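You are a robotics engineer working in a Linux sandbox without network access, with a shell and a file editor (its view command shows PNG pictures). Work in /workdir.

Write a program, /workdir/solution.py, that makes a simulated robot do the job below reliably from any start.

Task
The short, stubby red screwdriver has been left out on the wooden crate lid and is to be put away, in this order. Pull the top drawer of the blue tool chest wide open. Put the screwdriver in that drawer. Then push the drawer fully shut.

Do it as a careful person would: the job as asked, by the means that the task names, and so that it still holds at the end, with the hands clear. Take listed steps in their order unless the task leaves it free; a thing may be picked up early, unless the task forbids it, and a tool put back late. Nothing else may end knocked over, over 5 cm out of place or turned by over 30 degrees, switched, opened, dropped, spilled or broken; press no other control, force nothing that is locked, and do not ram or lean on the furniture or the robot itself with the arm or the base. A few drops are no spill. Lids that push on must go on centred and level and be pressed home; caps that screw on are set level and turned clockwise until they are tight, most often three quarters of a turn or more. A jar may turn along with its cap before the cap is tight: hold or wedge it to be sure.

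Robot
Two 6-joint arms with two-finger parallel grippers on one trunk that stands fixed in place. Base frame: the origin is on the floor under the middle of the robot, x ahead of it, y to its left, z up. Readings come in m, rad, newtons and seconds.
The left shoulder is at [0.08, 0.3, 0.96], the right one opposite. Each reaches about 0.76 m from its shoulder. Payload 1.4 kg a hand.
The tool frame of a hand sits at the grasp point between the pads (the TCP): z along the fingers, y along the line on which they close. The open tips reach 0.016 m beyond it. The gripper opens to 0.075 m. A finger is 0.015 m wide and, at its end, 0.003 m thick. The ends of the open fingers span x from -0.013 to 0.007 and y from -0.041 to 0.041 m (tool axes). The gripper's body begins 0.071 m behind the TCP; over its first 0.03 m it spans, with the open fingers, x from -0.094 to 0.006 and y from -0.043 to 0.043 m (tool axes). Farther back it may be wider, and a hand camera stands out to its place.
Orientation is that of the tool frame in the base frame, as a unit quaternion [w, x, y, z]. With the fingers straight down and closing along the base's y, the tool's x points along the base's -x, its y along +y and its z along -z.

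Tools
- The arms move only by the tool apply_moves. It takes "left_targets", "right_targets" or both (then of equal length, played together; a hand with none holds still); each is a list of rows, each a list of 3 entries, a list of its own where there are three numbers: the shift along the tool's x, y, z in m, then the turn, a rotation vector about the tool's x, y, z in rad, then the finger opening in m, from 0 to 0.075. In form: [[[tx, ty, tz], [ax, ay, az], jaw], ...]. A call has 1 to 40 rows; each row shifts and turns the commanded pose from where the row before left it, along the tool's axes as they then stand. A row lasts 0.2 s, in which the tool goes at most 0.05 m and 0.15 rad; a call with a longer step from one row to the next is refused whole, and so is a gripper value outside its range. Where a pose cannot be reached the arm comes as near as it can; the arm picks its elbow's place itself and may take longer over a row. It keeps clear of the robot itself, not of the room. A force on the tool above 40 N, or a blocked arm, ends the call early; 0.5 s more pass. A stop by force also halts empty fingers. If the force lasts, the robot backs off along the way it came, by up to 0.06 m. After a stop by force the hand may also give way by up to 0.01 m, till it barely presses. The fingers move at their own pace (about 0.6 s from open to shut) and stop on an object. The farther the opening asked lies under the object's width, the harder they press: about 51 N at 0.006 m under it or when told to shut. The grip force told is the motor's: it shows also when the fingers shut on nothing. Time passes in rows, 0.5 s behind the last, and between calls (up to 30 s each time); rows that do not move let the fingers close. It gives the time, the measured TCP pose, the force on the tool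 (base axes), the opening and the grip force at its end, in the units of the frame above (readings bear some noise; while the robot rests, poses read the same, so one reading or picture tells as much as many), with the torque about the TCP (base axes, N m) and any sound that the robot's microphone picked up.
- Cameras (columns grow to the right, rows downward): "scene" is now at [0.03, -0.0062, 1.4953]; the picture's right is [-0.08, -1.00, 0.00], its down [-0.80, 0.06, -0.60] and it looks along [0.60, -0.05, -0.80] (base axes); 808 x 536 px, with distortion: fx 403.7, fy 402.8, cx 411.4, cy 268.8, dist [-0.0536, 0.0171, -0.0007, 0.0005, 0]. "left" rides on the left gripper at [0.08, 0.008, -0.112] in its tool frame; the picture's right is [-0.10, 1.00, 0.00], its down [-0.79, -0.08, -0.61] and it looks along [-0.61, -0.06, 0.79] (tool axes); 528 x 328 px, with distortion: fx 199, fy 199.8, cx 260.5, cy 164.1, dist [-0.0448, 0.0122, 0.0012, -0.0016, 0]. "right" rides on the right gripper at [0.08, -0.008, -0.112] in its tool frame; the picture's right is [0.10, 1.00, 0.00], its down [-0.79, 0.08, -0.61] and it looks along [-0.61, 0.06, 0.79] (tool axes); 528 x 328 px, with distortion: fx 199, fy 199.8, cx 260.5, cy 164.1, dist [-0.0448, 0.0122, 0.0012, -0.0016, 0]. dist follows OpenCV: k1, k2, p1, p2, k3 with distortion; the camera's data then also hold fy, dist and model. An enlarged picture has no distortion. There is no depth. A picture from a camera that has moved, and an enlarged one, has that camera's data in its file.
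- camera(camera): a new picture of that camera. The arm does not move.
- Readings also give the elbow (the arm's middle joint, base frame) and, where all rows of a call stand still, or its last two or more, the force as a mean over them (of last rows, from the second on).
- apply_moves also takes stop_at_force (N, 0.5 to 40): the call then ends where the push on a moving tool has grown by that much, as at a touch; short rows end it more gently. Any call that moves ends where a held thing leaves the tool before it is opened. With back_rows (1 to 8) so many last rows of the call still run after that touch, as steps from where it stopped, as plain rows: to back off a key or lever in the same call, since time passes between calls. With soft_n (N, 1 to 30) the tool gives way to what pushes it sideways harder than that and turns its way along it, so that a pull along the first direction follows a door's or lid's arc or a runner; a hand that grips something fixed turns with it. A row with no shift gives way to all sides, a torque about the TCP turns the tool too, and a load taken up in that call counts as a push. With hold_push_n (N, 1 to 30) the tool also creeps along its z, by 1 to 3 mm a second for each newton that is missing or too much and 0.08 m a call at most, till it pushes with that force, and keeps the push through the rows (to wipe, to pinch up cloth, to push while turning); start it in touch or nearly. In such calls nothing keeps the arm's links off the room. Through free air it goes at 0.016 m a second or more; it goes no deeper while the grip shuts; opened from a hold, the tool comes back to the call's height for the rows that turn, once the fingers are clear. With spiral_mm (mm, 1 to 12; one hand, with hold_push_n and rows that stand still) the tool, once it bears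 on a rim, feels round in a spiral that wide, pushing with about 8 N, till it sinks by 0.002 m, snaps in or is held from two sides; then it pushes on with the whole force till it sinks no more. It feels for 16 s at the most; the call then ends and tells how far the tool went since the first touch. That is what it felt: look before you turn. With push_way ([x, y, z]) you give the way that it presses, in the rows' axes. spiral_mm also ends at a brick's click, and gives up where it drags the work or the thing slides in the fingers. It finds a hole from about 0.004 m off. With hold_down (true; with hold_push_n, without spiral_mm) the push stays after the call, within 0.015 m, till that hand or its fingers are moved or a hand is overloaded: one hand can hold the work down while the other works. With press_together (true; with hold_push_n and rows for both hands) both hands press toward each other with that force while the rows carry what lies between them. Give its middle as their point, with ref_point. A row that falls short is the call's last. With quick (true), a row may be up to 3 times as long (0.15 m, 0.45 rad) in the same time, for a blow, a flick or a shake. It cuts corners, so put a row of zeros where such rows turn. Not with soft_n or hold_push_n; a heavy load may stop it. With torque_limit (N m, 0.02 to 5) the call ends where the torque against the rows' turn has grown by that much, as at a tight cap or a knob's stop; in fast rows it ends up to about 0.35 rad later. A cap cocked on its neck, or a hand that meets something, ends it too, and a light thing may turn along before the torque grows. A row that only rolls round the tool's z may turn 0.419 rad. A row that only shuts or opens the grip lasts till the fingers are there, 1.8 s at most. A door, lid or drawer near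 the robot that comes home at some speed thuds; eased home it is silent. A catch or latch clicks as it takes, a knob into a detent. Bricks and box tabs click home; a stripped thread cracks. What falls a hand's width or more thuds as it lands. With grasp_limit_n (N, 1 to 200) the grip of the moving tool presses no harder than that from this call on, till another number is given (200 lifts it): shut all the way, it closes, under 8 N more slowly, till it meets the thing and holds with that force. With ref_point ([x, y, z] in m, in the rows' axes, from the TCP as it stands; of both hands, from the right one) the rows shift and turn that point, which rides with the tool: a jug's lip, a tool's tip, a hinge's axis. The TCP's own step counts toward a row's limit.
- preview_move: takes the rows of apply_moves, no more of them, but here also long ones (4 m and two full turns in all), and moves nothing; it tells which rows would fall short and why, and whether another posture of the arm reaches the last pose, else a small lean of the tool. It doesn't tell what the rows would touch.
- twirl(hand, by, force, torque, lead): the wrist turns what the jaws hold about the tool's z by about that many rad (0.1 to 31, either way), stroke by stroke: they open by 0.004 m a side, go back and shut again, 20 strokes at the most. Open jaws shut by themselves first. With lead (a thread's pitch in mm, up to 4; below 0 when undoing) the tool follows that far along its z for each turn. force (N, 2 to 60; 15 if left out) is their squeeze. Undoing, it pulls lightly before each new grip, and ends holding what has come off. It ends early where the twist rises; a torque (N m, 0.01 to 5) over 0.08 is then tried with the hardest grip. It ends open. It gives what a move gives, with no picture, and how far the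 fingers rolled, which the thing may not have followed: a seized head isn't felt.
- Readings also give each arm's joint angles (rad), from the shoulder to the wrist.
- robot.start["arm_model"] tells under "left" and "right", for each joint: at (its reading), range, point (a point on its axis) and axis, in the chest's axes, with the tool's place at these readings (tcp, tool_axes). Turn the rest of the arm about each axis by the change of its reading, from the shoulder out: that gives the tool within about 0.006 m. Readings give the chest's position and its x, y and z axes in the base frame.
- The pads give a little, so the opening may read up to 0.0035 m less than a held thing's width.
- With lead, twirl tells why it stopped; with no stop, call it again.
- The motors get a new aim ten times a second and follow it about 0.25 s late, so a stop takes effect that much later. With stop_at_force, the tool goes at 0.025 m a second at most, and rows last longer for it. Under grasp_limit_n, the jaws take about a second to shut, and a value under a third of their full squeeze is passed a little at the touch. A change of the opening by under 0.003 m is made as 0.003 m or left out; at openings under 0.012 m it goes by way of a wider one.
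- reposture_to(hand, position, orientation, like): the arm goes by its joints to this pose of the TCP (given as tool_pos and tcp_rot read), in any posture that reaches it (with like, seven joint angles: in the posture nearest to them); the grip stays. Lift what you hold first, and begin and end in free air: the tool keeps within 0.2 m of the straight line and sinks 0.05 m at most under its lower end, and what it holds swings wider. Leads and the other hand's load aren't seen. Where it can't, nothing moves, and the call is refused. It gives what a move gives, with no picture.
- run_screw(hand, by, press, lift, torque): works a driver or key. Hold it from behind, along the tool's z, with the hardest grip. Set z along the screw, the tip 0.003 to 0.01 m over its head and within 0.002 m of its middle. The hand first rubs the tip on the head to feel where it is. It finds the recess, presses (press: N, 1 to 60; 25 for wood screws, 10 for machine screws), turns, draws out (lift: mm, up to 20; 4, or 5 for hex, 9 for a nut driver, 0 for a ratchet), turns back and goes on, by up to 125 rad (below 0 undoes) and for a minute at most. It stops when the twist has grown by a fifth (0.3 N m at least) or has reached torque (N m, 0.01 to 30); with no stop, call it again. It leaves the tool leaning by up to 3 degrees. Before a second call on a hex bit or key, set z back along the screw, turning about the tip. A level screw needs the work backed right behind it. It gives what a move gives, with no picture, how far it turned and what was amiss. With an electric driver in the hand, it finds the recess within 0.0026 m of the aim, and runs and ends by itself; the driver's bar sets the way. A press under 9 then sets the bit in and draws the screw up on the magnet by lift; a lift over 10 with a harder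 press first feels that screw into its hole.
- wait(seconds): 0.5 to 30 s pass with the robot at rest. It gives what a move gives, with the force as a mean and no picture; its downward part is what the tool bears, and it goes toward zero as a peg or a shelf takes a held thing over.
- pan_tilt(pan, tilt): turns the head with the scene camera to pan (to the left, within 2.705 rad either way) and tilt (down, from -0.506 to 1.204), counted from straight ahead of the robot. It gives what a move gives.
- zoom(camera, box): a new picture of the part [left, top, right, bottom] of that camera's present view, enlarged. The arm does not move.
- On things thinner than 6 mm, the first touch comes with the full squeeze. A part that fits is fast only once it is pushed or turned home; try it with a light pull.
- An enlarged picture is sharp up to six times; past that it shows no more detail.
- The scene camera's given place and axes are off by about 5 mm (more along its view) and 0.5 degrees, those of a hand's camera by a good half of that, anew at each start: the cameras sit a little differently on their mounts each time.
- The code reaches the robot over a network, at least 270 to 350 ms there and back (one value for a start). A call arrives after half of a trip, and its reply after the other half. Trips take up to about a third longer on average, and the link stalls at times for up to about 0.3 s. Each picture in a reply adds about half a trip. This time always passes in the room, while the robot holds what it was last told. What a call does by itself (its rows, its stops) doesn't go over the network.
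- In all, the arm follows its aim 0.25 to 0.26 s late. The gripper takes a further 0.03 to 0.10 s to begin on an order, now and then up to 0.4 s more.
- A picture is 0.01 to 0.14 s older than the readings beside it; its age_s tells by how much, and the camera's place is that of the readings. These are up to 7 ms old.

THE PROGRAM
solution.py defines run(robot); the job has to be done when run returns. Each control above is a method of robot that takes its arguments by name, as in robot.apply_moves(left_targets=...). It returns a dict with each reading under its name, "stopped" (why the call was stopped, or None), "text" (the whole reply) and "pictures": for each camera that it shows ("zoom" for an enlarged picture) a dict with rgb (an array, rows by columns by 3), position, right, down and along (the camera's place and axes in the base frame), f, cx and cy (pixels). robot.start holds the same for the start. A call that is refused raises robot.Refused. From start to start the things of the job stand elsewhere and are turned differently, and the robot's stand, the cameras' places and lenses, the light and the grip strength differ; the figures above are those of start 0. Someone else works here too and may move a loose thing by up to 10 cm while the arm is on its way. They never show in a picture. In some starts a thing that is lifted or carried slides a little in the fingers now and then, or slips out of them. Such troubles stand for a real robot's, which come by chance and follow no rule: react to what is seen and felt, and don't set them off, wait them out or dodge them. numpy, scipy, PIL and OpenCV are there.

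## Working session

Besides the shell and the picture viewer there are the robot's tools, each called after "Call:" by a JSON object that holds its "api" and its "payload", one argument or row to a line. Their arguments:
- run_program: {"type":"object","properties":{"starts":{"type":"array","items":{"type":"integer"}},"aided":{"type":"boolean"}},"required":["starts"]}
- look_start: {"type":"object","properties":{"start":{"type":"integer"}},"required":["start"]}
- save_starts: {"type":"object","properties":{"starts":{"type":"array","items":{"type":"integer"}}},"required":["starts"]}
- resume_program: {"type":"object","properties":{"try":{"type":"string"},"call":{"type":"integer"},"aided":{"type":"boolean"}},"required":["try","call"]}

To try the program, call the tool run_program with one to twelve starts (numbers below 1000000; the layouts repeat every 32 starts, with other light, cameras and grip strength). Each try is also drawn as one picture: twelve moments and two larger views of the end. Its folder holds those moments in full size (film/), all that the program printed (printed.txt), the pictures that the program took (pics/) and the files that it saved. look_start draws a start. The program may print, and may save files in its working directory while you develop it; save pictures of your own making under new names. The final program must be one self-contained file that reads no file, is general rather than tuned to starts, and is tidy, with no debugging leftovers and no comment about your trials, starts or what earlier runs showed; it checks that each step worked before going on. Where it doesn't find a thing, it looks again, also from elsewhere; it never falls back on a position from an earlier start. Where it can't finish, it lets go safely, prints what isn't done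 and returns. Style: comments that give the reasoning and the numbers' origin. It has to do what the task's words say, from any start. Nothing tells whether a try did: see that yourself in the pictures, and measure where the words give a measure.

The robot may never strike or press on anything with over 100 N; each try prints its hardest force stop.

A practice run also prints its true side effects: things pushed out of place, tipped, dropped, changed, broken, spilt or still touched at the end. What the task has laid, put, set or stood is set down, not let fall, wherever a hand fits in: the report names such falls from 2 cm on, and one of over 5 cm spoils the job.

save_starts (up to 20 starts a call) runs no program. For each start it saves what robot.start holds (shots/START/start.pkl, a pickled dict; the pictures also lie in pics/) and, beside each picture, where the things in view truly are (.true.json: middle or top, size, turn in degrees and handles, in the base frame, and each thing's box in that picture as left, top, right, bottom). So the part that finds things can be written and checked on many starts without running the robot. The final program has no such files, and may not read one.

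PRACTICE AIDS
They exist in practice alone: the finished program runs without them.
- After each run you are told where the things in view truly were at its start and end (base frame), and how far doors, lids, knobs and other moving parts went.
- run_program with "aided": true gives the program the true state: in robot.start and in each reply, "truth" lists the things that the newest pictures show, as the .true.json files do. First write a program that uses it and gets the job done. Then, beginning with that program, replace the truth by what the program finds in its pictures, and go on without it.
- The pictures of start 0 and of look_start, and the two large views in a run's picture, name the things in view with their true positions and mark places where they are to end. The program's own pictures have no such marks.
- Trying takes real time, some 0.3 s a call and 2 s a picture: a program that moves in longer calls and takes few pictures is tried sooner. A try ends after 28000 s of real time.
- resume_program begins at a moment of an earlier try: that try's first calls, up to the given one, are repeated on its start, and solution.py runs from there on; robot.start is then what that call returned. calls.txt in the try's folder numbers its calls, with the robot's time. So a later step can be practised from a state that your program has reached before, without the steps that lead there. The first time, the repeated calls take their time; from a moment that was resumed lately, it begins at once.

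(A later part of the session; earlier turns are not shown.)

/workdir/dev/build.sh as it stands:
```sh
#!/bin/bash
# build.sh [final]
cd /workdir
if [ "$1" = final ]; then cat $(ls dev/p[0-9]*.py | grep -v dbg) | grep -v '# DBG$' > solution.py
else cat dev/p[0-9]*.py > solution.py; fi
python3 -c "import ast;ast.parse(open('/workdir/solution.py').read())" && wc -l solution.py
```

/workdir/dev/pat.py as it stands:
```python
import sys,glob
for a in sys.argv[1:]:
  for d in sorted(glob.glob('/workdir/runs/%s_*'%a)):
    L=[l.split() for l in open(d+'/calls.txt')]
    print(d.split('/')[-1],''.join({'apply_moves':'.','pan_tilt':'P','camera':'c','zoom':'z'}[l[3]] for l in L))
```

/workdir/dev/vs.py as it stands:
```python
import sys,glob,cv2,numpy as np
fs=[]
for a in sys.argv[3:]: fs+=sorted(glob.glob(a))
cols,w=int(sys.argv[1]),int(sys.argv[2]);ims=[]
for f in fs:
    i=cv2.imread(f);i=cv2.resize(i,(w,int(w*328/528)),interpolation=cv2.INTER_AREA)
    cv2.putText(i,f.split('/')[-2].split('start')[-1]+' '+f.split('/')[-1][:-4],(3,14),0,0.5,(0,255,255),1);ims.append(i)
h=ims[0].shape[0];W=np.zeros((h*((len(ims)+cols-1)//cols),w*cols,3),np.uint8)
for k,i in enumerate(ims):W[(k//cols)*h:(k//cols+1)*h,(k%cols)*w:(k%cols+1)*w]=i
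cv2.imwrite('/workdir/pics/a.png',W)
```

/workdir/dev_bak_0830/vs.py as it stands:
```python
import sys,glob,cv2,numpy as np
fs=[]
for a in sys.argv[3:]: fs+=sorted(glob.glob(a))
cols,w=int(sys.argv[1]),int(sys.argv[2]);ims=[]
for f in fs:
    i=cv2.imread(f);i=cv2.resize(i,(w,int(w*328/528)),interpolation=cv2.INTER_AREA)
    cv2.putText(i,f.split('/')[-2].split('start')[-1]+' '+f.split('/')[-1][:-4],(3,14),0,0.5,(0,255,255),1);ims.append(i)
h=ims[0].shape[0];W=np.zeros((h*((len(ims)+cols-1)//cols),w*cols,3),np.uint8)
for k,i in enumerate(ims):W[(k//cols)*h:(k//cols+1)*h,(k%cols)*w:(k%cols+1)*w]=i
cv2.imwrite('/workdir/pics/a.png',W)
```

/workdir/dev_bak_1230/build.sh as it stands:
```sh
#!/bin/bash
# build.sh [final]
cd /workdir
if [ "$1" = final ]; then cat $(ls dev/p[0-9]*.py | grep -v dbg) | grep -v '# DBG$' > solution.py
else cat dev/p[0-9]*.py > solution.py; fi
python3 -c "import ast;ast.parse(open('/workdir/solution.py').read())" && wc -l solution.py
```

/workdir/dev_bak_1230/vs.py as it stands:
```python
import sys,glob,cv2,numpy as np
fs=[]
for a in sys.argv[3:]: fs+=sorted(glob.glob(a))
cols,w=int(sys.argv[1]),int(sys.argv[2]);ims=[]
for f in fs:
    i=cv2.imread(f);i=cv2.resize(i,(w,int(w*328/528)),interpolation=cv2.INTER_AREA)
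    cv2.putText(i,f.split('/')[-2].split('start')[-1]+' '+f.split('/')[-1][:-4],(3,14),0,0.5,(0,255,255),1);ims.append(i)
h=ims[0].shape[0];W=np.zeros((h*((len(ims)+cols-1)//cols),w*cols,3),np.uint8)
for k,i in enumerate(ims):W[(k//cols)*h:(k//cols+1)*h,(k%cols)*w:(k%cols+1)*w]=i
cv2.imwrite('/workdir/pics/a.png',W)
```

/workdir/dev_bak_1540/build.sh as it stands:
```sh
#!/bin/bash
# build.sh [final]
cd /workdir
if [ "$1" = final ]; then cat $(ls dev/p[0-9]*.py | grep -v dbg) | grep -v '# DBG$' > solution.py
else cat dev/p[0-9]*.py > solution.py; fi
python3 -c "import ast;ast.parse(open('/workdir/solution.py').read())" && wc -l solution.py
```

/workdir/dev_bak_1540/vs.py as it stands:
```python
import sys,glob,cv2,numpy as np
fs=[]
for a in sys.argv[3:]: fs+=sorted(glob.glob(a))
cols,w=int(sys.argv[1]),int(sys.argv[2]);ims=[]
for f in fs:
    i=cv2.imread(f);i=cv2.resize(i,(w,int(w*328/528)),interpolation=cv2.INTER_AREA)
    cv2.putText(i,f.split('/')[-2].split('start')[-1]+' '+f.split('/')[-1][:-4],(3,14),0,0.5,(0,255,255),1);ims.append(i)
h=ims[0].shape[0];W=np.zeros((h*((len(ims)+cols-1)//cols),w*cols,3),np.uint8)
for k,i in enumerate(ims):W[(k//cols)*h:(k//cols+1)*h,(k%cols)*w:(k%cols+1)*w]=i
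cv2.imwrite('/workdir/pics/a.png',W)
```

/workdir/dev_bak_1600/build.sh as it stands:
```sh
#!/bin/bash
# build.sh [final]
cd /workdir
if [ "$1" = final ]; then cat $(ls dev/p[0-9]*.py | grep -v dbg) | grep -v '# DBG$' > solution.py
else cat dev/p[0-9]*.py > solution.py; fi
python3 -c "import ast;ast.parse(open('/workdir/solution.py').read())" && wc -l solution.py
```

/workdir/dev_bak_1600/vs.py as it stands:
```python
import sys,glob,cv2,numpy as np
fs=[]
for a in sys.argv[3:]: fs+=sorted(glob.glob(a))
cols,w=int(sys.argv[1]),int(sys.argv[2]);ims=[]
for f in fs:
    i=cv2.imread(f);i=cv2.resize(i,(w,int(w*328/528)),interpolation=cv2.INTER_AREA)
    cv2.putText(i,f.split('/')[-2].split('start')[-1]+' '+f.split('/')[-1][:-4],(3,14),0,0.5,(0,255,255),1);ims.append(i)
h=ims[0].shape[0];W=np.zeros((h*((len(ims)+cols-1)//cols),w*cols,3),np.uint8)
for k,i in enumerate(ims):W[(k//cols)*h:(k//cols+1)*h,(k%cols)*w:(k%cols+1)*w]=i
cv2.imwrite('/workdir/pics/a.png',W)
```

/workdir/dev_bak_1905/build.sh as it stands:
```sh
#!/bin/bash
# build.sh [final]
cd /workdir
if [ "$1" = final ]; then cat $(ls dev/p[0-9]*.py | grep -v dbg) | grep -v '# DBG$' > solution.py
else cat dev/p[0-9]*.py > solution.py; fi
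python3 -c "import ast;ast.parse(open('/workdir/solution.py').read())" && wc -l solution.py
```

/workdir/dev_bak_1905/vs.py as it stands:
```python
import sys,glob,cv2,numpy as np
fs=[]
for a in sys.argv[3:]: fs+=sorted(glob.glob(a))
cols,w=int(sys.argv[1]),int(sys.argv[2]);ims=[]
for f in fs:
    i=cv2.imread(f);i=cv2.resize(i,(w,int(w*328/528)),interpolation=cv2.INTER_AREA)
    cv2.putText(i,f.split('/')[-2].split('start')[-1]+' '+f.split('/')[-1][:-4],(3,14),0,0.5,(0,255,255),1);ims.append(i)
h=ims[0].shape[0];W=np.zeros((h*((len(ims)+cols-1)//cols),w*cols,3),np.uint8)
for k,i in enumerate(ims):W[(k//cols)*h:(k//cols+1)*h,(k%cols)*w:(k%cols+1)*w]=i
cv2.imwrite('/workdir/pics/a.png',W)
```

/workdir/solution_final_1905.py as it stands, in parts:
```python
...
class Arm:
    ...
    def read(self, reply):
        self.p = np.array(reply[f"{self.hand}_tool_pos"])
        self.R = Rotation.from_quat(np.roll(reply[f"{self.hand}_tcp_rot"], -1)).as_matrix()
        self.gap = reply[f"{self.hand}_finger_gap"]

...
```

View /workdir/pics/a.png

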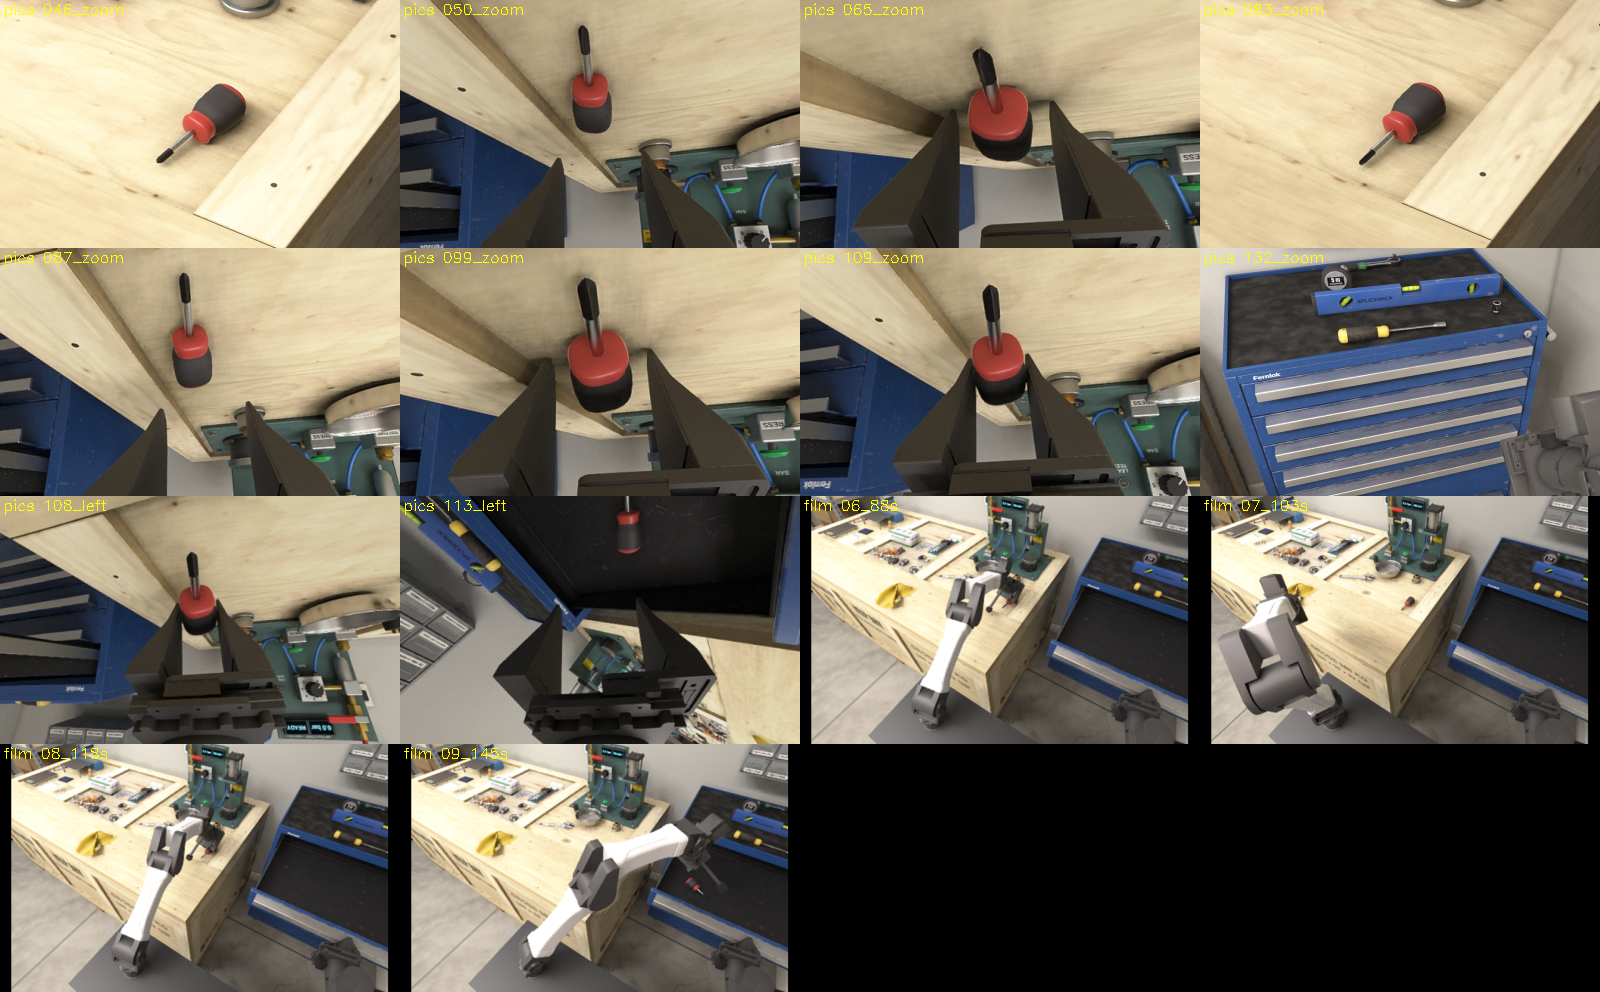

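Call:
{"api": "run_program", "payload": {
  "starts": [568608,921887,713972,659326,217946,193686,989881,727371,209655,940368]
}}

```text
start 568608: the program ran to its end; ended at 155 s after 91 calls; force stops 0; side effects: none; picture: runs/049_start568608/film.png
truly, at the start (base frame, m): top tool chest drawer middle [0.961, -0.36, 0.872], slid to 0.0 (shut 0.0, open 0.375); stubby screwdriver middle [0.67, 0.364, 0.816], turned -82.0 degrees; adjustable spanner middle [0.64, 0.639, 0.808], turned -65.0 degrees; steel parts dish middle [0.78, 0.509, 0.821], turned -90.0 degrees
truly, at the end (base frame, m): top tool chest drawer middle [0.961, -0.36, 0.872], slid to 0.0002 (shut 0.0, open 0.375); stubby screwdriver middle [0.982, -0.125, 0.869], turned -107.0 degrees; adjustable spanner middle [0.64, 0.639, 0.808], turned -65.0 degrees; steel parts dish middle [0.78, 0.509, 0.821], turned -90.0 degrees
truly, parts that move: top tool chest drawer slides from 0 (shut) to 375 (open) mm: 0 at the start, 0 to 375 on the way, 0.2 at the end; second tool chest drawer slides from 0 (shut) to 375 (open) mm: 0 at the start, 0 to 0 on the way, 0 at the end; third tool chest drawer slides from 0 (shut) to 375 (open) mm: 0 at the start, 0 to 0 on the way, 0 at the end; fourth tool chest drawer slides from 0 (shut) to 375 (open) mm: 0 at the start, 0 to 0 on the way, 0 at the end; bronze bush slides from 0 (shut) to 12 (open) mm: 0 at the start, 0 to 0 on the way, 0 at the end; press button slides from 0 (shut) to 6 (open) mm: -0 at the start, -0 to -0 on the way, -0 at the end; press ram slides from 0 (shut) to 60 (open) mm: -0 at the start, -0 to -0 on the way, -0 at the end
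The screwdriver is in the top drawer, and the drawer is shut.

start 921887: the program ran to its end; ended at 161 s after 92 calls; force stops 0; side effects: none; picture: runs/049_start921887/film.png
truly, at the start (base frame, m): top tool chest drawer middle [0.911, -0.26, 0.872], slid to 0.0 (shut 0.0, open 0.375); stubby screwdriver middle [0.625, 0.343, 0.816], turned 82.0 degrees; bronze bush middle [0.8, 0.4, 0.832], slid to 0.0 (shut 0.0, open 0.012); rod gland middle [0.8, 0.4, 0.815], turned -90.0 degrees; nut driver middle [0.835, -0.262, 0.975], turned -91.0 degrees
truly, at the end (base frame, m): top tool chest drawer middle [0.911, -0.26, 0.872], slid to 0.0001 (shut 0.0, open 0.375); stubby screwdriver middle [0.909, -0.047, 0.869], turned -92.0 degrees; nut driver middle [0.835, -0.262, 0.975], turned -91.0 degrees; steel parts dish middle [0.768, 0.58, 0.821], turned -90.0 degrees
truly, parts that move: top tool chest drawer slides from 0 (shut) to 375 (open) mm: 0 at the start, 0 to 375 on the way, 0.1 at the end; bronze bush slides from 0 (shut) to 12 (open) mm: 0 at the start, 0 to 0 on the way, 0 at the end; second tool chest drawer slides from 0 (shut) to 375 (open) mm: 0 at the start, 0 to 0 on the way, 0 at the end; third tool chest drawer slides from 0 (shut) to 375 (open) mm: 0 at the start, 0 to 0 on the way, 0 at the end; fourth tool chest drawer slides from 0 (shut) to 375 (open) mm: 0 at the start, 0 to 0 on the way, 0 at the end; press ram slides from 0 (shut) to 60 (open) mm: -0 at the start, -0 to -0 on the way, -0 at the end; press button slides from 0 (shut) to 6 (open) mm: -0 at the start, -0 to -0 on the way, -0 at the end
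The screwdriver is in the top drawer, and the drawer is shut.

start 713972: the program ran to its end; ended at 161 s after 98 calls; force stops 0; side effects: none; picture: runs/049_start713972/film.png
truly, at the start (base frame, m): top tool chest drawer middle [0.961, -0.26, 0.872], slid to 0.0 (shut 0.0, open 0.375)
truly, at the end (base frame, m): top tool chest drawer middle [0.961, -0.26, 0.872], slid to 0.0001 (shut 0.0, open 0.375); stubby screwdriver middle [0.945, -0.01, 0.868], turned 89.0 degrees; adjustable spanner middle [0.679, 0.71, 0.808], turned -65.0 degrees
truly, parts that move: top tool chest drawer slides from 0 (shut) to 375 (open) mm: 0 at the start, 0 to 375 on the way, 0.1 at the end; second tool chest drawer slides from 0 (shut) to 375 (open) mm: 0 at the start, 0 to 0 on the way, 0 at the end; third tool chest drawer slides from 0 (shut) to 375 (open) mm: 0 at the start, 0 to 0 on the way, 0 at the end; fourth tool chest drawer slides from 0 (shut) to 375 (open) mm: 0 at the start, 0 to 0 on the way, 0 at the end; bronze bush slides from 0 (shut) to 12 (open) mm: 0 at the start, 0 to 0 on the way, 0 at the end; press button slides from 0 (shut) to 6 (open) mm: -0 at the start, -0 to -0 on the way, -0 at the end; press ram slides from 0 (shut) to 60 (open) mm: -0 at the start, -0 to -0 on the way, -0 at the end; pressure knob turns from 0 (shut) to 270 (open) degrees: 0 at the start, 0 to 0 on the way, 0 at the end
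The screwdriver is in the top drawer, and the drawer is shut.

start 659326: the program ran to its end; ended at 157 s after 91 calls; force stops 0; side effects: none; picture: runs/049_start659326/film.png
truly, at the start (base frame, m): top tool chest drawer middle [0.961, -0.26, 0.872], slid to 0.0 (shut 0.0, open 0.375); stubby screwdriver middle [0.66, 0.356, 0.816], turned -150.0 degrees; adjustable spanner middle [0.64, 0.671, 0.808], turned -65.0 degrees
truly, at the end (base frame, m): top tool chest drawer middle [0.961, -0.26, 0.872], slid to 0.0001 (shut 0.0, open 0.375); stubby screwdriver middle [0.971, -0.02, 0.868], turned 86.0 degrees; adjustable spanner middle [0.64, 0.671, 0.808], turned -65.0 degrees; steel parts dish middle [0.78, 0.541, 0.821], turned -90.0 degrees
truly, parts that move: top tool chest drawer slides from 0 (shut) to 375 (open) mm: 0 at the start, 0 to 375 on the way, 0.1 at the end; second tool chest drawer slides from 0 (shut) to 375 (open) mm: 0 at the start, 0 to 0 on the way, 0 at the end; third tool chest drawer slides from 0 (shut) to 375 (open) mm: 0 at the start, 0 to 0 on the way, 0 at the end; fourth tool chest drawer slides from 0 (shut) to 375 (open) mm: 0 at the start, 0 to 0 on the way, 0 at the end; bronze bush slides from 0 (shut) to 12 (open) mm: 0 at the start, 0 to 0 on the way, 0 at the end; press button slides from 0 (shut) to 6 (open) mm: -0 at the start, -0 to -0 on the way, -0 at the end; press ram slides from 0 (shut) to 60 (open) mm: -0 at the start, -0 to -0 on the way, -0 at the end
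The screwdriver is in the top drawer, and the drawer is shut.

start 217946: the program ran to its end; ended at 289 s after 165 calls; force stops 0; side effects: none; picture: runs/049_start217946/film.png
truly, at the start (base frame, m): top tool chest drawer middle [0.911, -0.26, 0.872], slid to 0.0 (shut 0.0, open 0.375); bronze bush middle [0.8, 0.4, 0.832], slid to 0.0 (shut 0.0, open 0.012); rod gland middle [0.8, 0.4, 0.815], turned -90.0 degrees; nut driver middle [0.835, -0.262, 0.975], turned -91.0 degrees
truly, at the end (base frame, m): top tool chest drawer middle [0.911, -0.26, 0.872], slid to 0.0001 (shut 0.0, open 0.375); stubby screwdriver middle [0.99, -0.009, 0.861], turned 33.0 degrees; adjustable spanner middle [0.643, 0.71, 0.808], turned -65.0 degrees; nut driver middle [0.835, -0.262, 0.975], turned -91.0 degrees
truly, parts that move: top tool chest drawer slides from 0 (shut) to 375 (open) mm: 0 at the start, 0 to 375 on the way, 0.1 at the end; bronze bush slides from 0 (shut) to 12 (open) mm: 0 at the start, 0 to 0 on the way, 0 at the end; second tool chest drawer slides from 0 (shut) to 375 (open) mm: 0 at the start, 0 to 0 on the way, 0 at the end; third tool chest drawer slides from 0 (shut) to 375 (open) mm: 0 at the start, 0 to 0 on the way, 0 at the end; fourth tool chest drawer slides from 0 (shut) to 375 (open) mm: 0 at the start, 0 to 0 on the way, 0 at the end; press button slides from 0 (shut) to 6 (open) mm: -0 at the start, -0 to -0 on the way, -0 at the end; press ram slides from 0 (shut) to 60 (open) mm: -0 at the start, -0 to -0 on the way, -0 at the end; pressure knob turns from 0 (shut) to 270 (open) degrees: 0 at the start, 0 to 0 on the way, 0 at the end
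The screwdriver is in the top drawer, and the drawer is shut.

start 193686: the program ran to its end; ended at 159 s after 92 calls; force stops 0; side effects: none; picture: runs/049_start193686/film.png
truly, at the start (base frame, m): top tool chest drawer middle [0.961, -0.26, 0.872], slid to 0.0 (shut 0.0, open 0.375)
truly, at the end (base frame, m): top tool chest drawer middle [0.961, -0.26, 0.872], slid to 0.0001 (shut 0.0, open 0.375); stubby screwdriver middle [0.99, -0.156, 0.869], turned -74.0 degrees
truly, parts that move: top tool chest drawer slides from 0 (shut) to 375 (open) mm: 0 at the start, 0 to 375 on the way, 0.1 at the end; second tool chest drawer slides from 0 (shut) to 375 (open) mm: 0 at the start, 0 to 0 on the way, 0 at the end; third tool chest drawer slides from 0 (shut) to 375 (open) mm: 0 at the start, 0 to 0 on the way, 0 at the end; fourth tool chest drawer slides from 0 (shut) to 375 (open) mm: 0 at the start, 0 to 0 on the way, 0 at the end; bronze bush slides from 0 (shut) to 12 (open) mm: 0 at the start, 0 to 0 on the way, 0 at the end; press button slides from 0 (shut) to 6 (open) mm: -0 at the start, -0 to -0 on the way, -0 at the end; press ram slides from 0 (shut) to 60 (open) mm: -0 at the start, -0 to -0 on the way, -0 at the end; pressure knob turns from 0 (shut) to 270 (open) degrees: 0 at the start, 0 to 0 on the way, 0 at the end
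The screwdriver is in the top drawer, and the drawer is shut.

start 989881: the program ran to its end; ended at 152 s after 88 calls; force stops 0; side effects: none; picture: runs/049_start989881/film.png
truly, at the start (base frame, m): top tool chest drawer middle [0.911, -0.26, 0.872], slid to 0.0 (shut 0.0, open 0.375); stubby screwdriver middle [0.604, 0.502, 0.816], turned -43.0 degrees; bronze bush middle [0.8, 0.4, 0.832], slid to 0.0 (shut 0.0, open 0.012); rod gland middle [0.8, 0.4, 0.815], turned -90.0 degrees; nut driver middle [0.835, -0.262, 0.975], turned -91.0 degrees
truly, at the end (base frame, m): top tool chest drawer middle [0.911, -0.26, 0.872], slid to 0.0 (shut 0.0, open 0.375); stubby screwdriver middle [0.912, -0.046, 0.869], turned -82.0 degrees; adjustable spanner middle [0.612, 0.71, 0.808], turned -65.0 degrees; nut driver middle [0.835, -0.262, 0.975], turned -91.0 degrees; steel parts dish middle [0.752, 0.58, 0.821], turned -90.0 degrees
truly, parts that move: top tool chest drawer slides from 0 (shut) to 375 (open) mm: 0 at the start, 0 to 375 on the way, 0 at the end; bronze bush slides from 0 (shut) to 12 (open) mm: 0 at the start, 0 to 0 on the way, 0 at the end; second tool chest drawer slides from 0 (shut) to 375 (open) mm: 0 at the start, 0 to 0 on the way, 0 at the end; third tool chest drawer slides from 0 (shut) to 375 (open) mm: 0 at the start, 0 to 0 on the way, 0 at the end; fourth tool chest drawer slides from 0 (shut) to 375 (open) mm: 0 at the start, 0 to 0 on the way, 0 at the end; press button slides from 0 (shut) to 6 (open) mm: -0 at the start, -0 to -0 on the way, -0 at the end; press ram slides from 0 (shut) to 60 (open) mm: -0 at the start, -0 to -0 on the way, -0 at the end
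The screwdriver is in the top drawer, and the drawer is shut.

start 727371: the program ran to its end; ended at 199 s after 120 calls; force stops 0; side effects: none; picture: runs/049_start727371/film.png
truly, at the start (base frame, m): top tool chest drawer middle [0.961, -0.26, 0.872], slid to 0.0 (shut 0.0, open 0.375); stubby screwdriver middle [0.728, 0.403, 0.816], turned 8.0 degrees; adjustable spanner middle [0.64, 0.675, 0.808], turned -65.0 degrees
truly, at the end (base frame, m): top tool chest drawer middle [0.961, -0.26, 0.872], slid to -0.0 (shut 0.0, open 0.375); stubby screwdriver middle [0.93, -0.156, 0.868], turned -75.0 degrees; adjustable spanner middle [0.64, 0.675, 0.808], turned -65.0 degrees
truly, parts that move: top tool chest drawer slides from 0 (shut) to 375 (open) mm: 0 at the start, 0 to 375 on the way, -0 at the end; second tool chest drawer slides from 0 (shut) to 375 (open) mm: 0 at the start, 0 to 0 on the way, 0 at the end; third tool chest drawer slides from 0 (shut) to 375 (open) mm: 0 at the start, 0 to 0 on the way, 0 at the end; fourth tool chest drawer slides from 0 (shut) to 375 (open) mm: 0 at the start, 0 to 0 on the way, 0 at the end; bronze bush slides from 0 (shut) to 12 (open) mm: 0 at the start, 0 to 0 on the way, 0 at the end; press button slides from 0 (shut) to 6 (open) mm: -0 at the start, -0 to -0 on the way, -0 at the end; press ram slides from 0 (shut) to 60 (open) mm: -0 at the start, -0 to -0 on the way, -0 at the end
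The screwdriver is in the top drawer, and the drawer is shut.

start 209655: the program ran to its end; ended at 153 s after 89 calls; force stops 0; side effects: none; picture: runs/049_start209655/film.png
truly, at the start (base frame, m): top tool chest drawer middle [0.861, -0.26, 0.872], slid to 0.0 (shut 0.0, open 0.375); stubby screwdriver middle [0.657, 0.382, 0.816], turned -168.0 degrees; bronze bush middle [0.75, 0.4, 0.832], slid to 0.0 (shut 0.0, open 0.012); rod gland middle [0.75, 0.4, 0.815], turned -90.0 degrees; nut driver middle [0.785, -0.262, 0.975], turned -91.0 degrees; steel parts dish middle [0.733, 0.58, 0.821], turned -90.0 degrees; adjustable spanner middle [0.593, 0.71, 0.808], turned -65.0 degrees
truly, at the end (base frame, m): top tool chest drawer middle [0.861, -0.26, 0.872], slid to 0.0 (shut 0.0, open 0.375); stubby screwdriver middle [0.85, -0.144, 0.869], turned 100.0 degrees; adjustable spanner middle [0.593, 0.71, 0.808], turned -65.0 degrees; nut driver middle [0.785, -0.262, 0.975], turned -91.0 degrees; bronze bush middle [0.75, 0.4, 0.832], slid to 0.0 (shut 0.0, open 0.012); steel parts dish middle [0.733, 0.58, 0.821], turned -90.0 degrees; rod gland middle [0.75, 0.4, 0.815], turned -90.0 degrees
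truly, parts that move: top tool chest drawer slides from 0 (shut) to 375 (open) mm: 0 at the start, 0 to 375 on the way, 0 at the end; bronze bush slides from 0 (shut) to 12 (open) mm: 0 at the start, 0 to 0 on the way, 0 at the end; second tool chest drawer slides from 0 (shut) to 375 (open) mm: 0 at the start, 0 to 0 on the way, 0 at the end; third tool chest drawer slides from 0 (shut) to 375 (open) mm: 0 at the start, 0 to 0 on the way, 0 at the end; fourth tool chest drawer slides from 0 (shut) to 375 (open) mm: 0 at the start, 0 to 0 on the way, 0 at the end; press button slides from 0 (shut) to 6 (open) mm: -0 at the start, -0 to -0 on the way, -0 at the end; press ram slides from 0 (shut) to 60 (open) mm: -0 at the start, -0 to -0 on the way, -0 at the end; pressure knob turns from 0 (shut) to 270 (open) degrees: 0 at the start, 0 to 0 on the way, 0 at the end
The screwdriver is in the top drawer, and the drawer is shut.

start 940368: the program ran to its end; ended at 150 s after 90 calls; force stops 0; side effects: none; picture: runs/049_start940368/film.png
truly, at the start (base frame, m): top tool chest drawer middle [0.961, -0.36, 0.872], slid to 0.0 (shut 0.0, open 0.375); stubby screwdriver middle [0.747, 0.319, 0.816], turned -162.0 degrees; adjustable spanner middle [0.685, 0.61, 0.808], turned -65.0 degrees
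truly, at the end (base frame, m): top tool chest drawer middle [0.961, -0.36, 0.872], slid to 0.0002 (shut 0.0, open 0.375); stubby screwdriver middle [0.953, -0.108, 0.869], turned 102.0 degrees; adjustable spanner middle [0.685, 0.61, 0.808], turned -65.0 degrees
truly, parts that move: top tool chest drawer slides from 0 (shut) to 375 (open) mm: 0 at the start, 0 to 375 on the way, 0.2 at the end; second tool chest drawer slides from 0 (shut) to 375 (open) mm: 0 at the start, 0 to 0 on the way, 0 at the end; third tool chest drawer slides from 0 (shut) to 375 (open) mm: 0 at the start, 0 to 0 on the way, 0 at the end; fourth tool chest drawer slides from 0 (shut) to 375 (open) mm: 0 at the start, 0 to 0 on the way, 0 at the end; bronze bush slides from 0 (shut) to 12 (open) mm: 0 at the start, 0 to 0 on the way, 0 at the end; press button slides from 0 (shut) to 6 (open) mm: -0 at the start, -0 to -0 on the way, -0 at the end; press ram slides from 0 (shut) to 60 (open) mm: -0 at the start, -0 to -0 on the way, -0 at the end; pressure knob turns from 0 (shut) to 270 (open) degrees: 0 at the start, 0 to 0 on the way, 0 at the end
The screwdriver is in the top drawer, and the drawer is shut.
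```

```bash
cd /workdir; python3 dev/pat.py 049
```

```text
049_start193686 ..Pcz..c...........................Pcz.cz..........cz...cz.cz...............c............Pcz
049_start209655 ..Pcz..c........................Pcz.cz.......cz.....cz.cz.cz.............c............Pcz
049_start217946 ..Pcz..c..............................Pcz.cz...........cz..cz..c.Pc.Pcz.cz............Pcz.cz...............Pcz.cz..........cz...cz.cz...............c.............Pcz
049_start568608 ..Pcz..c..............................Pcz.cz..........cz...cz.cz...........c............Pcz
049_start659326 ..Pcz..c............................Pcz.cz..........cz....cz.cz...........c.............Pcz
049_start713972 ..Pcz..c................................Pcz.cz..........cz.......cz.cz...............c.........Pcz
049_start727371 ..Pcz..c............Pcz..c................................Pcz.cz.cz...........cz.......cz.cz...........c.............Pcz
049_start921887 ..Pcz..c...........................Pcz.cz.......cz...cz..cz................c.............Pcz
049_start940368 ..Pcz..c.........................Pcz.cz.............cz...cz.cz............c............Pcz
049_start989881 ..Pcz..c.........................Pcz.cz..........cz..cz.cz..............c............Pcz
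```

```bash
cd /workdir; d=runs/049_start217946; ls $d/film; python3 dev/vs.py 4 400 "$d/pics/0[3-9]*_zoom.png" "$d/pics/1*_zoom.png" "$d/pics/1[6-9]*_left.png" "$d/film/1[01]*.png" "runs/049_start727371/pics/0[1-3]*_right.png"; awk '{printf "%s:%s:%s  ", $1,$2,substr($4,1,3)}' runs/049_start727371/calls.txt | fold -w 200 | sed -n 1,3p
```

```text
00_0s.png
01_20s.png
02_46s.png
03_62s.png
04_81s.png
05_105s.png
06_128s.png
07_148s.png
08_175s.png
09_195s.png
10_260s.png
11_289s.png
1:4.7:app  2:8.6:app  3:10.2:pan  4:10.5:cam  5:11.5:zoo  6:13.8:app  7:20.2:app  8:20.5:cam  9:22.6:app  10:23.8:app  11:24.9:app  12:25.9:app  13:26.9:app  14:28.2:app  15:29.6:app  16:30.6:app  17:
32.7:app  18:35.1:app  19:37.4:app  20:43.9:app  21:45.2:pan  22:45.5:cam  23:46.5:zoo  24:48.6:app  25:55.1:app  26:55.4:cam  27:57.5:app  28:58.7:app  29:59.7:app  30:60.8:app  31:61.8:app  32:62.9:
app  33:64.0:app  34:65.0:app  35:66.1:app  36:67.1:app  37:68.2:app  38:69.2:app  39:70.2:app  40:71.3:app  41:72.3:app  42:73.4:app  43:74.6:app  44:75.9:app  45:77.0:app  46:78.9:app  47:84.1:app  
```

View /workdir/pics/a.png

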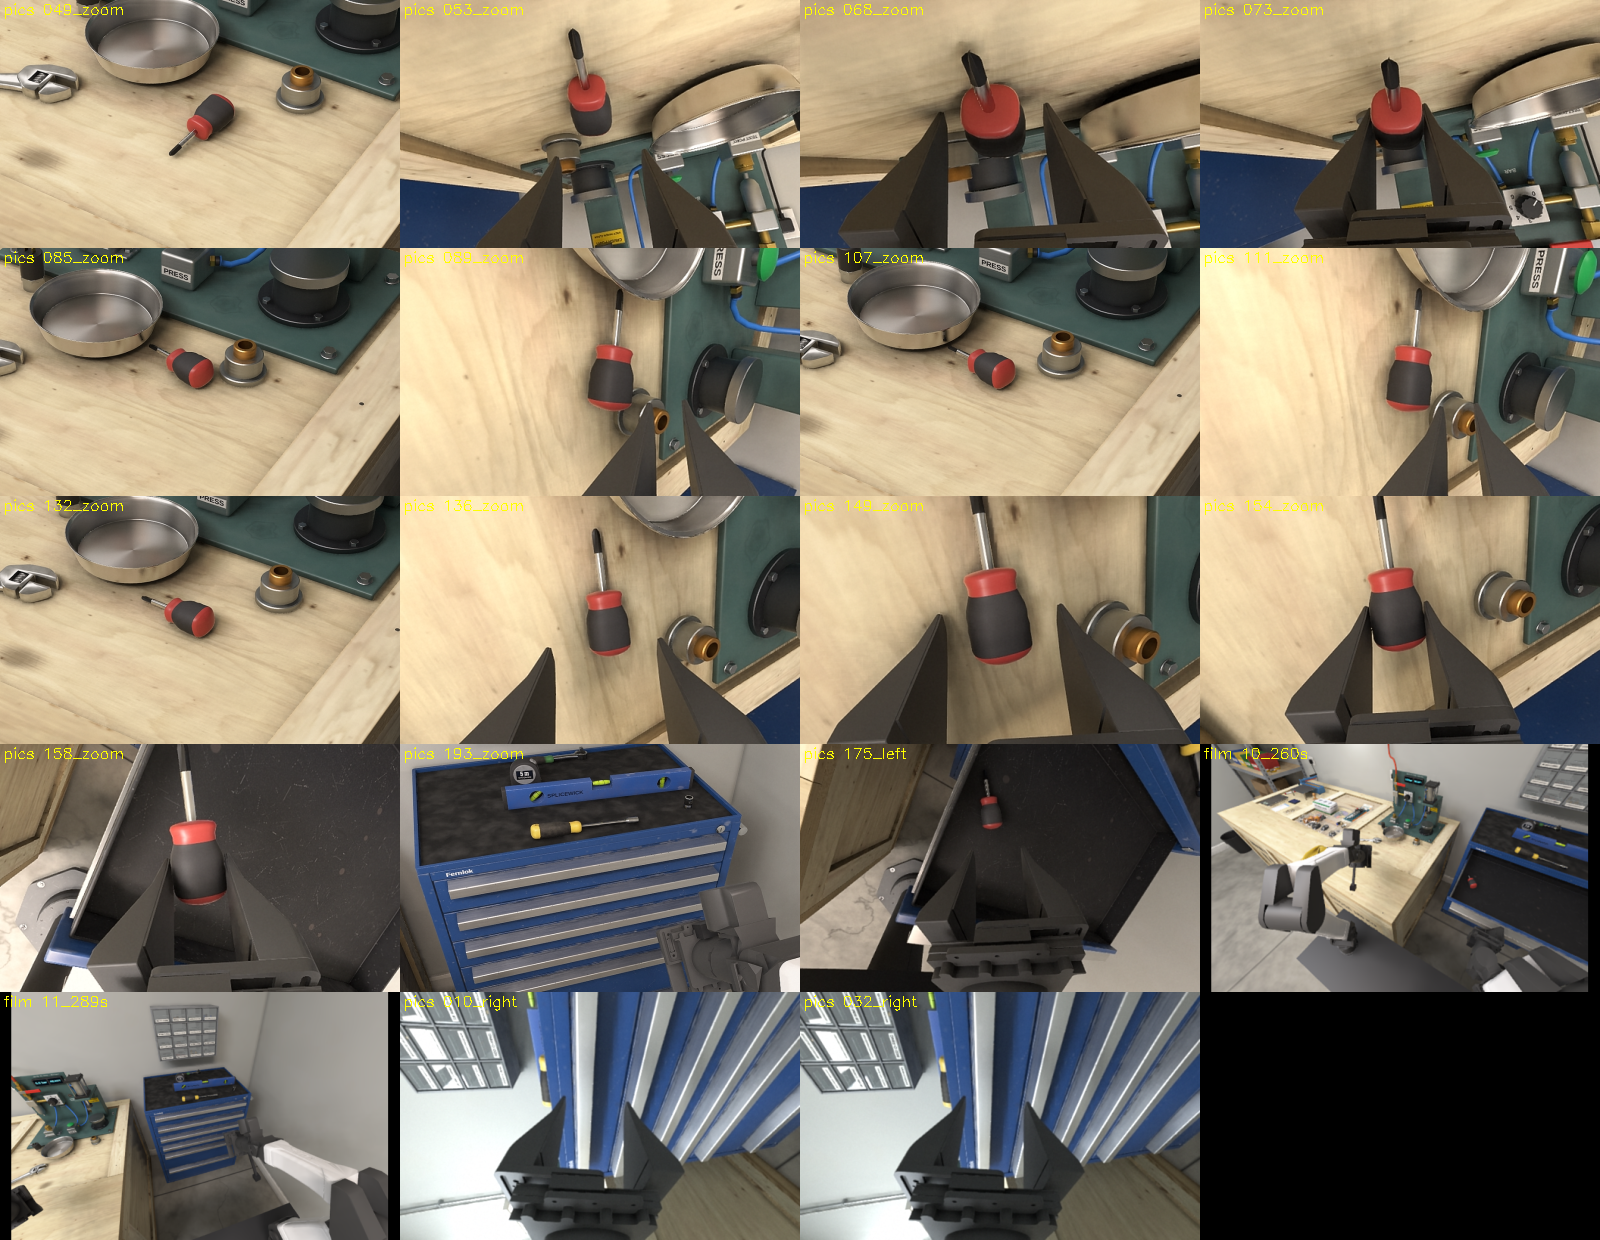

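```bash
cd /workdir; awk '{printf "%s:%s:%s  ", $1,$2,substr($4,1,3)}' runs/049_start217946/calls.txt | fold -w 200 | tail -4; cat > solution.py <<'E'
def run(robot):
    print(robot.start.get("stopped"))
    for line in robot.start["text"].splitlines():
        if line.startswith(("right_tool", "right_force", "right_finger_gap", "right_joint")):
            print(line)
E
```

```text
203.8:app  120:205.1:app  121:206.1:app  122:207.1:app  123:208.2:app  124:208.5:cam  125:209.0:zoo  126:210.6:app  127:212.6:app  128:215.5:app  129:215.8:cam  130:216.3:zoo  131:227.9:app  132:228.3
:cam  133:228.9:zoo  134:232.2:app  135:233.7:app  136:234.9:app  137:236.2:app  138:237.2:app  139:238.3:app  140:239.3:app  141:240.3:app  142:241.3:app  143:242.4:app  144:243.4:app  145:244.5:app 
 146:245.5:app  147:248.2:app  148:252.4:app  149:252.8:cam  150:260.4:app  151:265.6:app  152:267.1:app  153:268.1:app  154:269.1:app  155:270.2:app  156:271.2:app  157:272.5:app  158:273.8:app  159:
275.2:app  160:277.0:app  161:279.4:app  162:285.9:app  163:287.8:pan  164:288.1:cam  165:289.1:zoo  
```

Call:
{"api": "resume_program", "payload": {
  "try": "049_start217946",
  "call": 150
}}

```text
start 217946: the program ran to its end; ended at 261 s after 0 calls; force stops 0; side effects: tool chest drawer6 is still touched; picture: runs/050_start217946/film.png
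truly, at the start (base frame, m): top tool chest drawer middle [0.911, -0.26, 0.872], slid to 0.0 (shut 0.0, open 0.375); bronze bush middle [0.8, 0.4, 0.832], slid to 0.0 (shut 0.0, open 0.012); rod gland middle [0.8, 0.4, 0.815], turned -90.0 degrees; nut driver middle [0.835, -0.262, 0.975], turned -91.0 degrees
truly, at the end (base frame, m): top tool chest drawer middle [0.536, -0.26, 0.872], slid to 0.375 (shut 0.0, open 0.375); stubby screwdriver middle [0.615, -0.009, 0.861], turned 33.0 degrees; top tool chest drawer inside top [0.626, -0.26, 0.852], turned -90.0 degrees; adjustable spanner middle [0.643, 0.71, 0.808], turned -65.0 degrees; rag middle [0.349, 0.87, 0.829], its own corners [[0.363, 0.878, 0.818], [0.444, 0.811, 0.821], [0.298, 0.777, 0.855], [0.264, 0.928, 0.821]], 50% lying open
truly, parts that move: top tool chest drawer slides from 0 (shut) to 375 (open) mm: 0 at the start, 0 to 375 on the way, 375 at the end; bronze bush slides from 0 (shut) to 12 (open) mm: 0 at the start, 0 to 0 on the way, 0 at the end; second tool chest drawer slides from 0 (shut) to 375 (open) mm: 0 at the start, 0 to 0 on the way, 0 at the end; third tool chest drawer slides from 0 (shut) to 375 (open) mm: 0 at the start, 0 to 0 on the way, 0 at the end; fourth tool chest drawer slides from 0 (shut) to 375 (open) mm: 0 at the start, 0 to 0 on the way, 0 at the end; press button slides from 0 (shut) to 6 (open) mm: -0 at the start, -0 to -0 on the way, -0 at the end; press ram slides from 0 (shut) to 60 (open) mm: -0 at the start, -0 to -0 on the way, -0 at the end; pressure knob turns from 0 (shut) to 270 (open) degrees: 0 at the start, 0 to 0 on the way, 0 at the end
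None
right_tool_pos: [0.3831, -0.1661, 0.9131]
right_force: [1.6, -1.2, 0.1]
right_finger_gap: 0.0255
right_joint angles: [0.841, 0.461, 0.0, 2.817, -1.541, 2.398, -1.412]
```

Call:
{"api": "resume_program", "payload": {
  "try": "049_start727371",
  "call": 14
}}

```text
start 727371: the program ran to its end; ended at 28 s after 0 calls; force stops 0; side effects: none; picture: runs/051_start727371/film.png
truly, at the start (base frame, m): top tool chest drawer middle [0.961, -0.26, 0.872], slid to 0.0 (shut 0.0, open 0.375); stubby screwdriver middle [0.728, 0.403, 0.816], turned 8.0 degrees; adjustable spanner middle [0.64, 0.675, 0.808], turned -65.0 degrees
truly, at the end (base frame, m): top tool chest drawer middle [0.961, -0.26, 0.872], slid to 0.0 (shut 0.0, open 0.375); stubby screwdriver middle [0.728, 0.403, 0.816], turned 8.0 degrees; nut driver middle [0.885, -0.262, 0.975], turned -91.0 degrees; second tool chest drawer middle [0.961, -0.26, 0.779], slid to 0.0 (shut 0.0, open 0.375); spirit level middle [1.018, -0.338, 0.986], turned -93.0 degrees; third tool chest drawer middle [0.961, -0.26, 0.685], slid to 0.0 (shut 0.0, open 0.375); 13 mm ratchet socket middle [0.913, -0.51, 0.974], turned -83.0 degrees; tape measure middle [1.138, -0.184, 0.993], turned -97.0 degrees; fourth tool chest drawer middle [0.961, -0.26, 0.592], slid to 0.0 (shut 0.0, open 0.375); adjustable spanner middle [0.64, 0.675, 0.808], turned -65.0 degrees
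truly, parts that move: top tool chest drawer slides from 0 (shut) to 375 (open) mm: 0 at the start, 0 to 0 on the way, 0 at the end; second tool chest drawer slides from 0 (shut) to 375 (open) mm: 0 at the start, 0 to 0 on the way, 0 at the end; third tool chest drawer slides from 0 (shut) to 375 (open) mm: 0 at the start, 0 to 0 on the way, 0 at the end; fourth tool chest drawer slides from 0 (shut) to 375 (open) mm: 0 at the start, 0 to 0 on the way, 0 at the end
stopped in row 1 (right hand): the force on the tool changed by as much as was asked; the commanded pose now lies on the row's line, as far along as the tool got
right_tool_pos: [0.7814, -0.2442, 0.9269]
right_force: [3.7, 0.5, -1.3]
right_finger_gap: 0.0601
right_joint angles: [0.176, 1.148, 0.0, 1.047, -0.428, 1.742, -1.532]
```

```bash
cd /workdir; dev/build.sh final; md5sum solution.py solution_final_1905.py; diff solution.py solution_final_1905.py && echo SAME; wc -l solution.py; python3 -c "import ast;ast.parse(open('solution.py').read());print('parses')"
```

```text
1226 solution.py
ba0498a65a44b603c4e67298a96a2fc3  solution.py
ba0498a65a44b603c4e67298a96a2fc3  solution_final_1905.py
SAME
1226 solution.py
parses
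```

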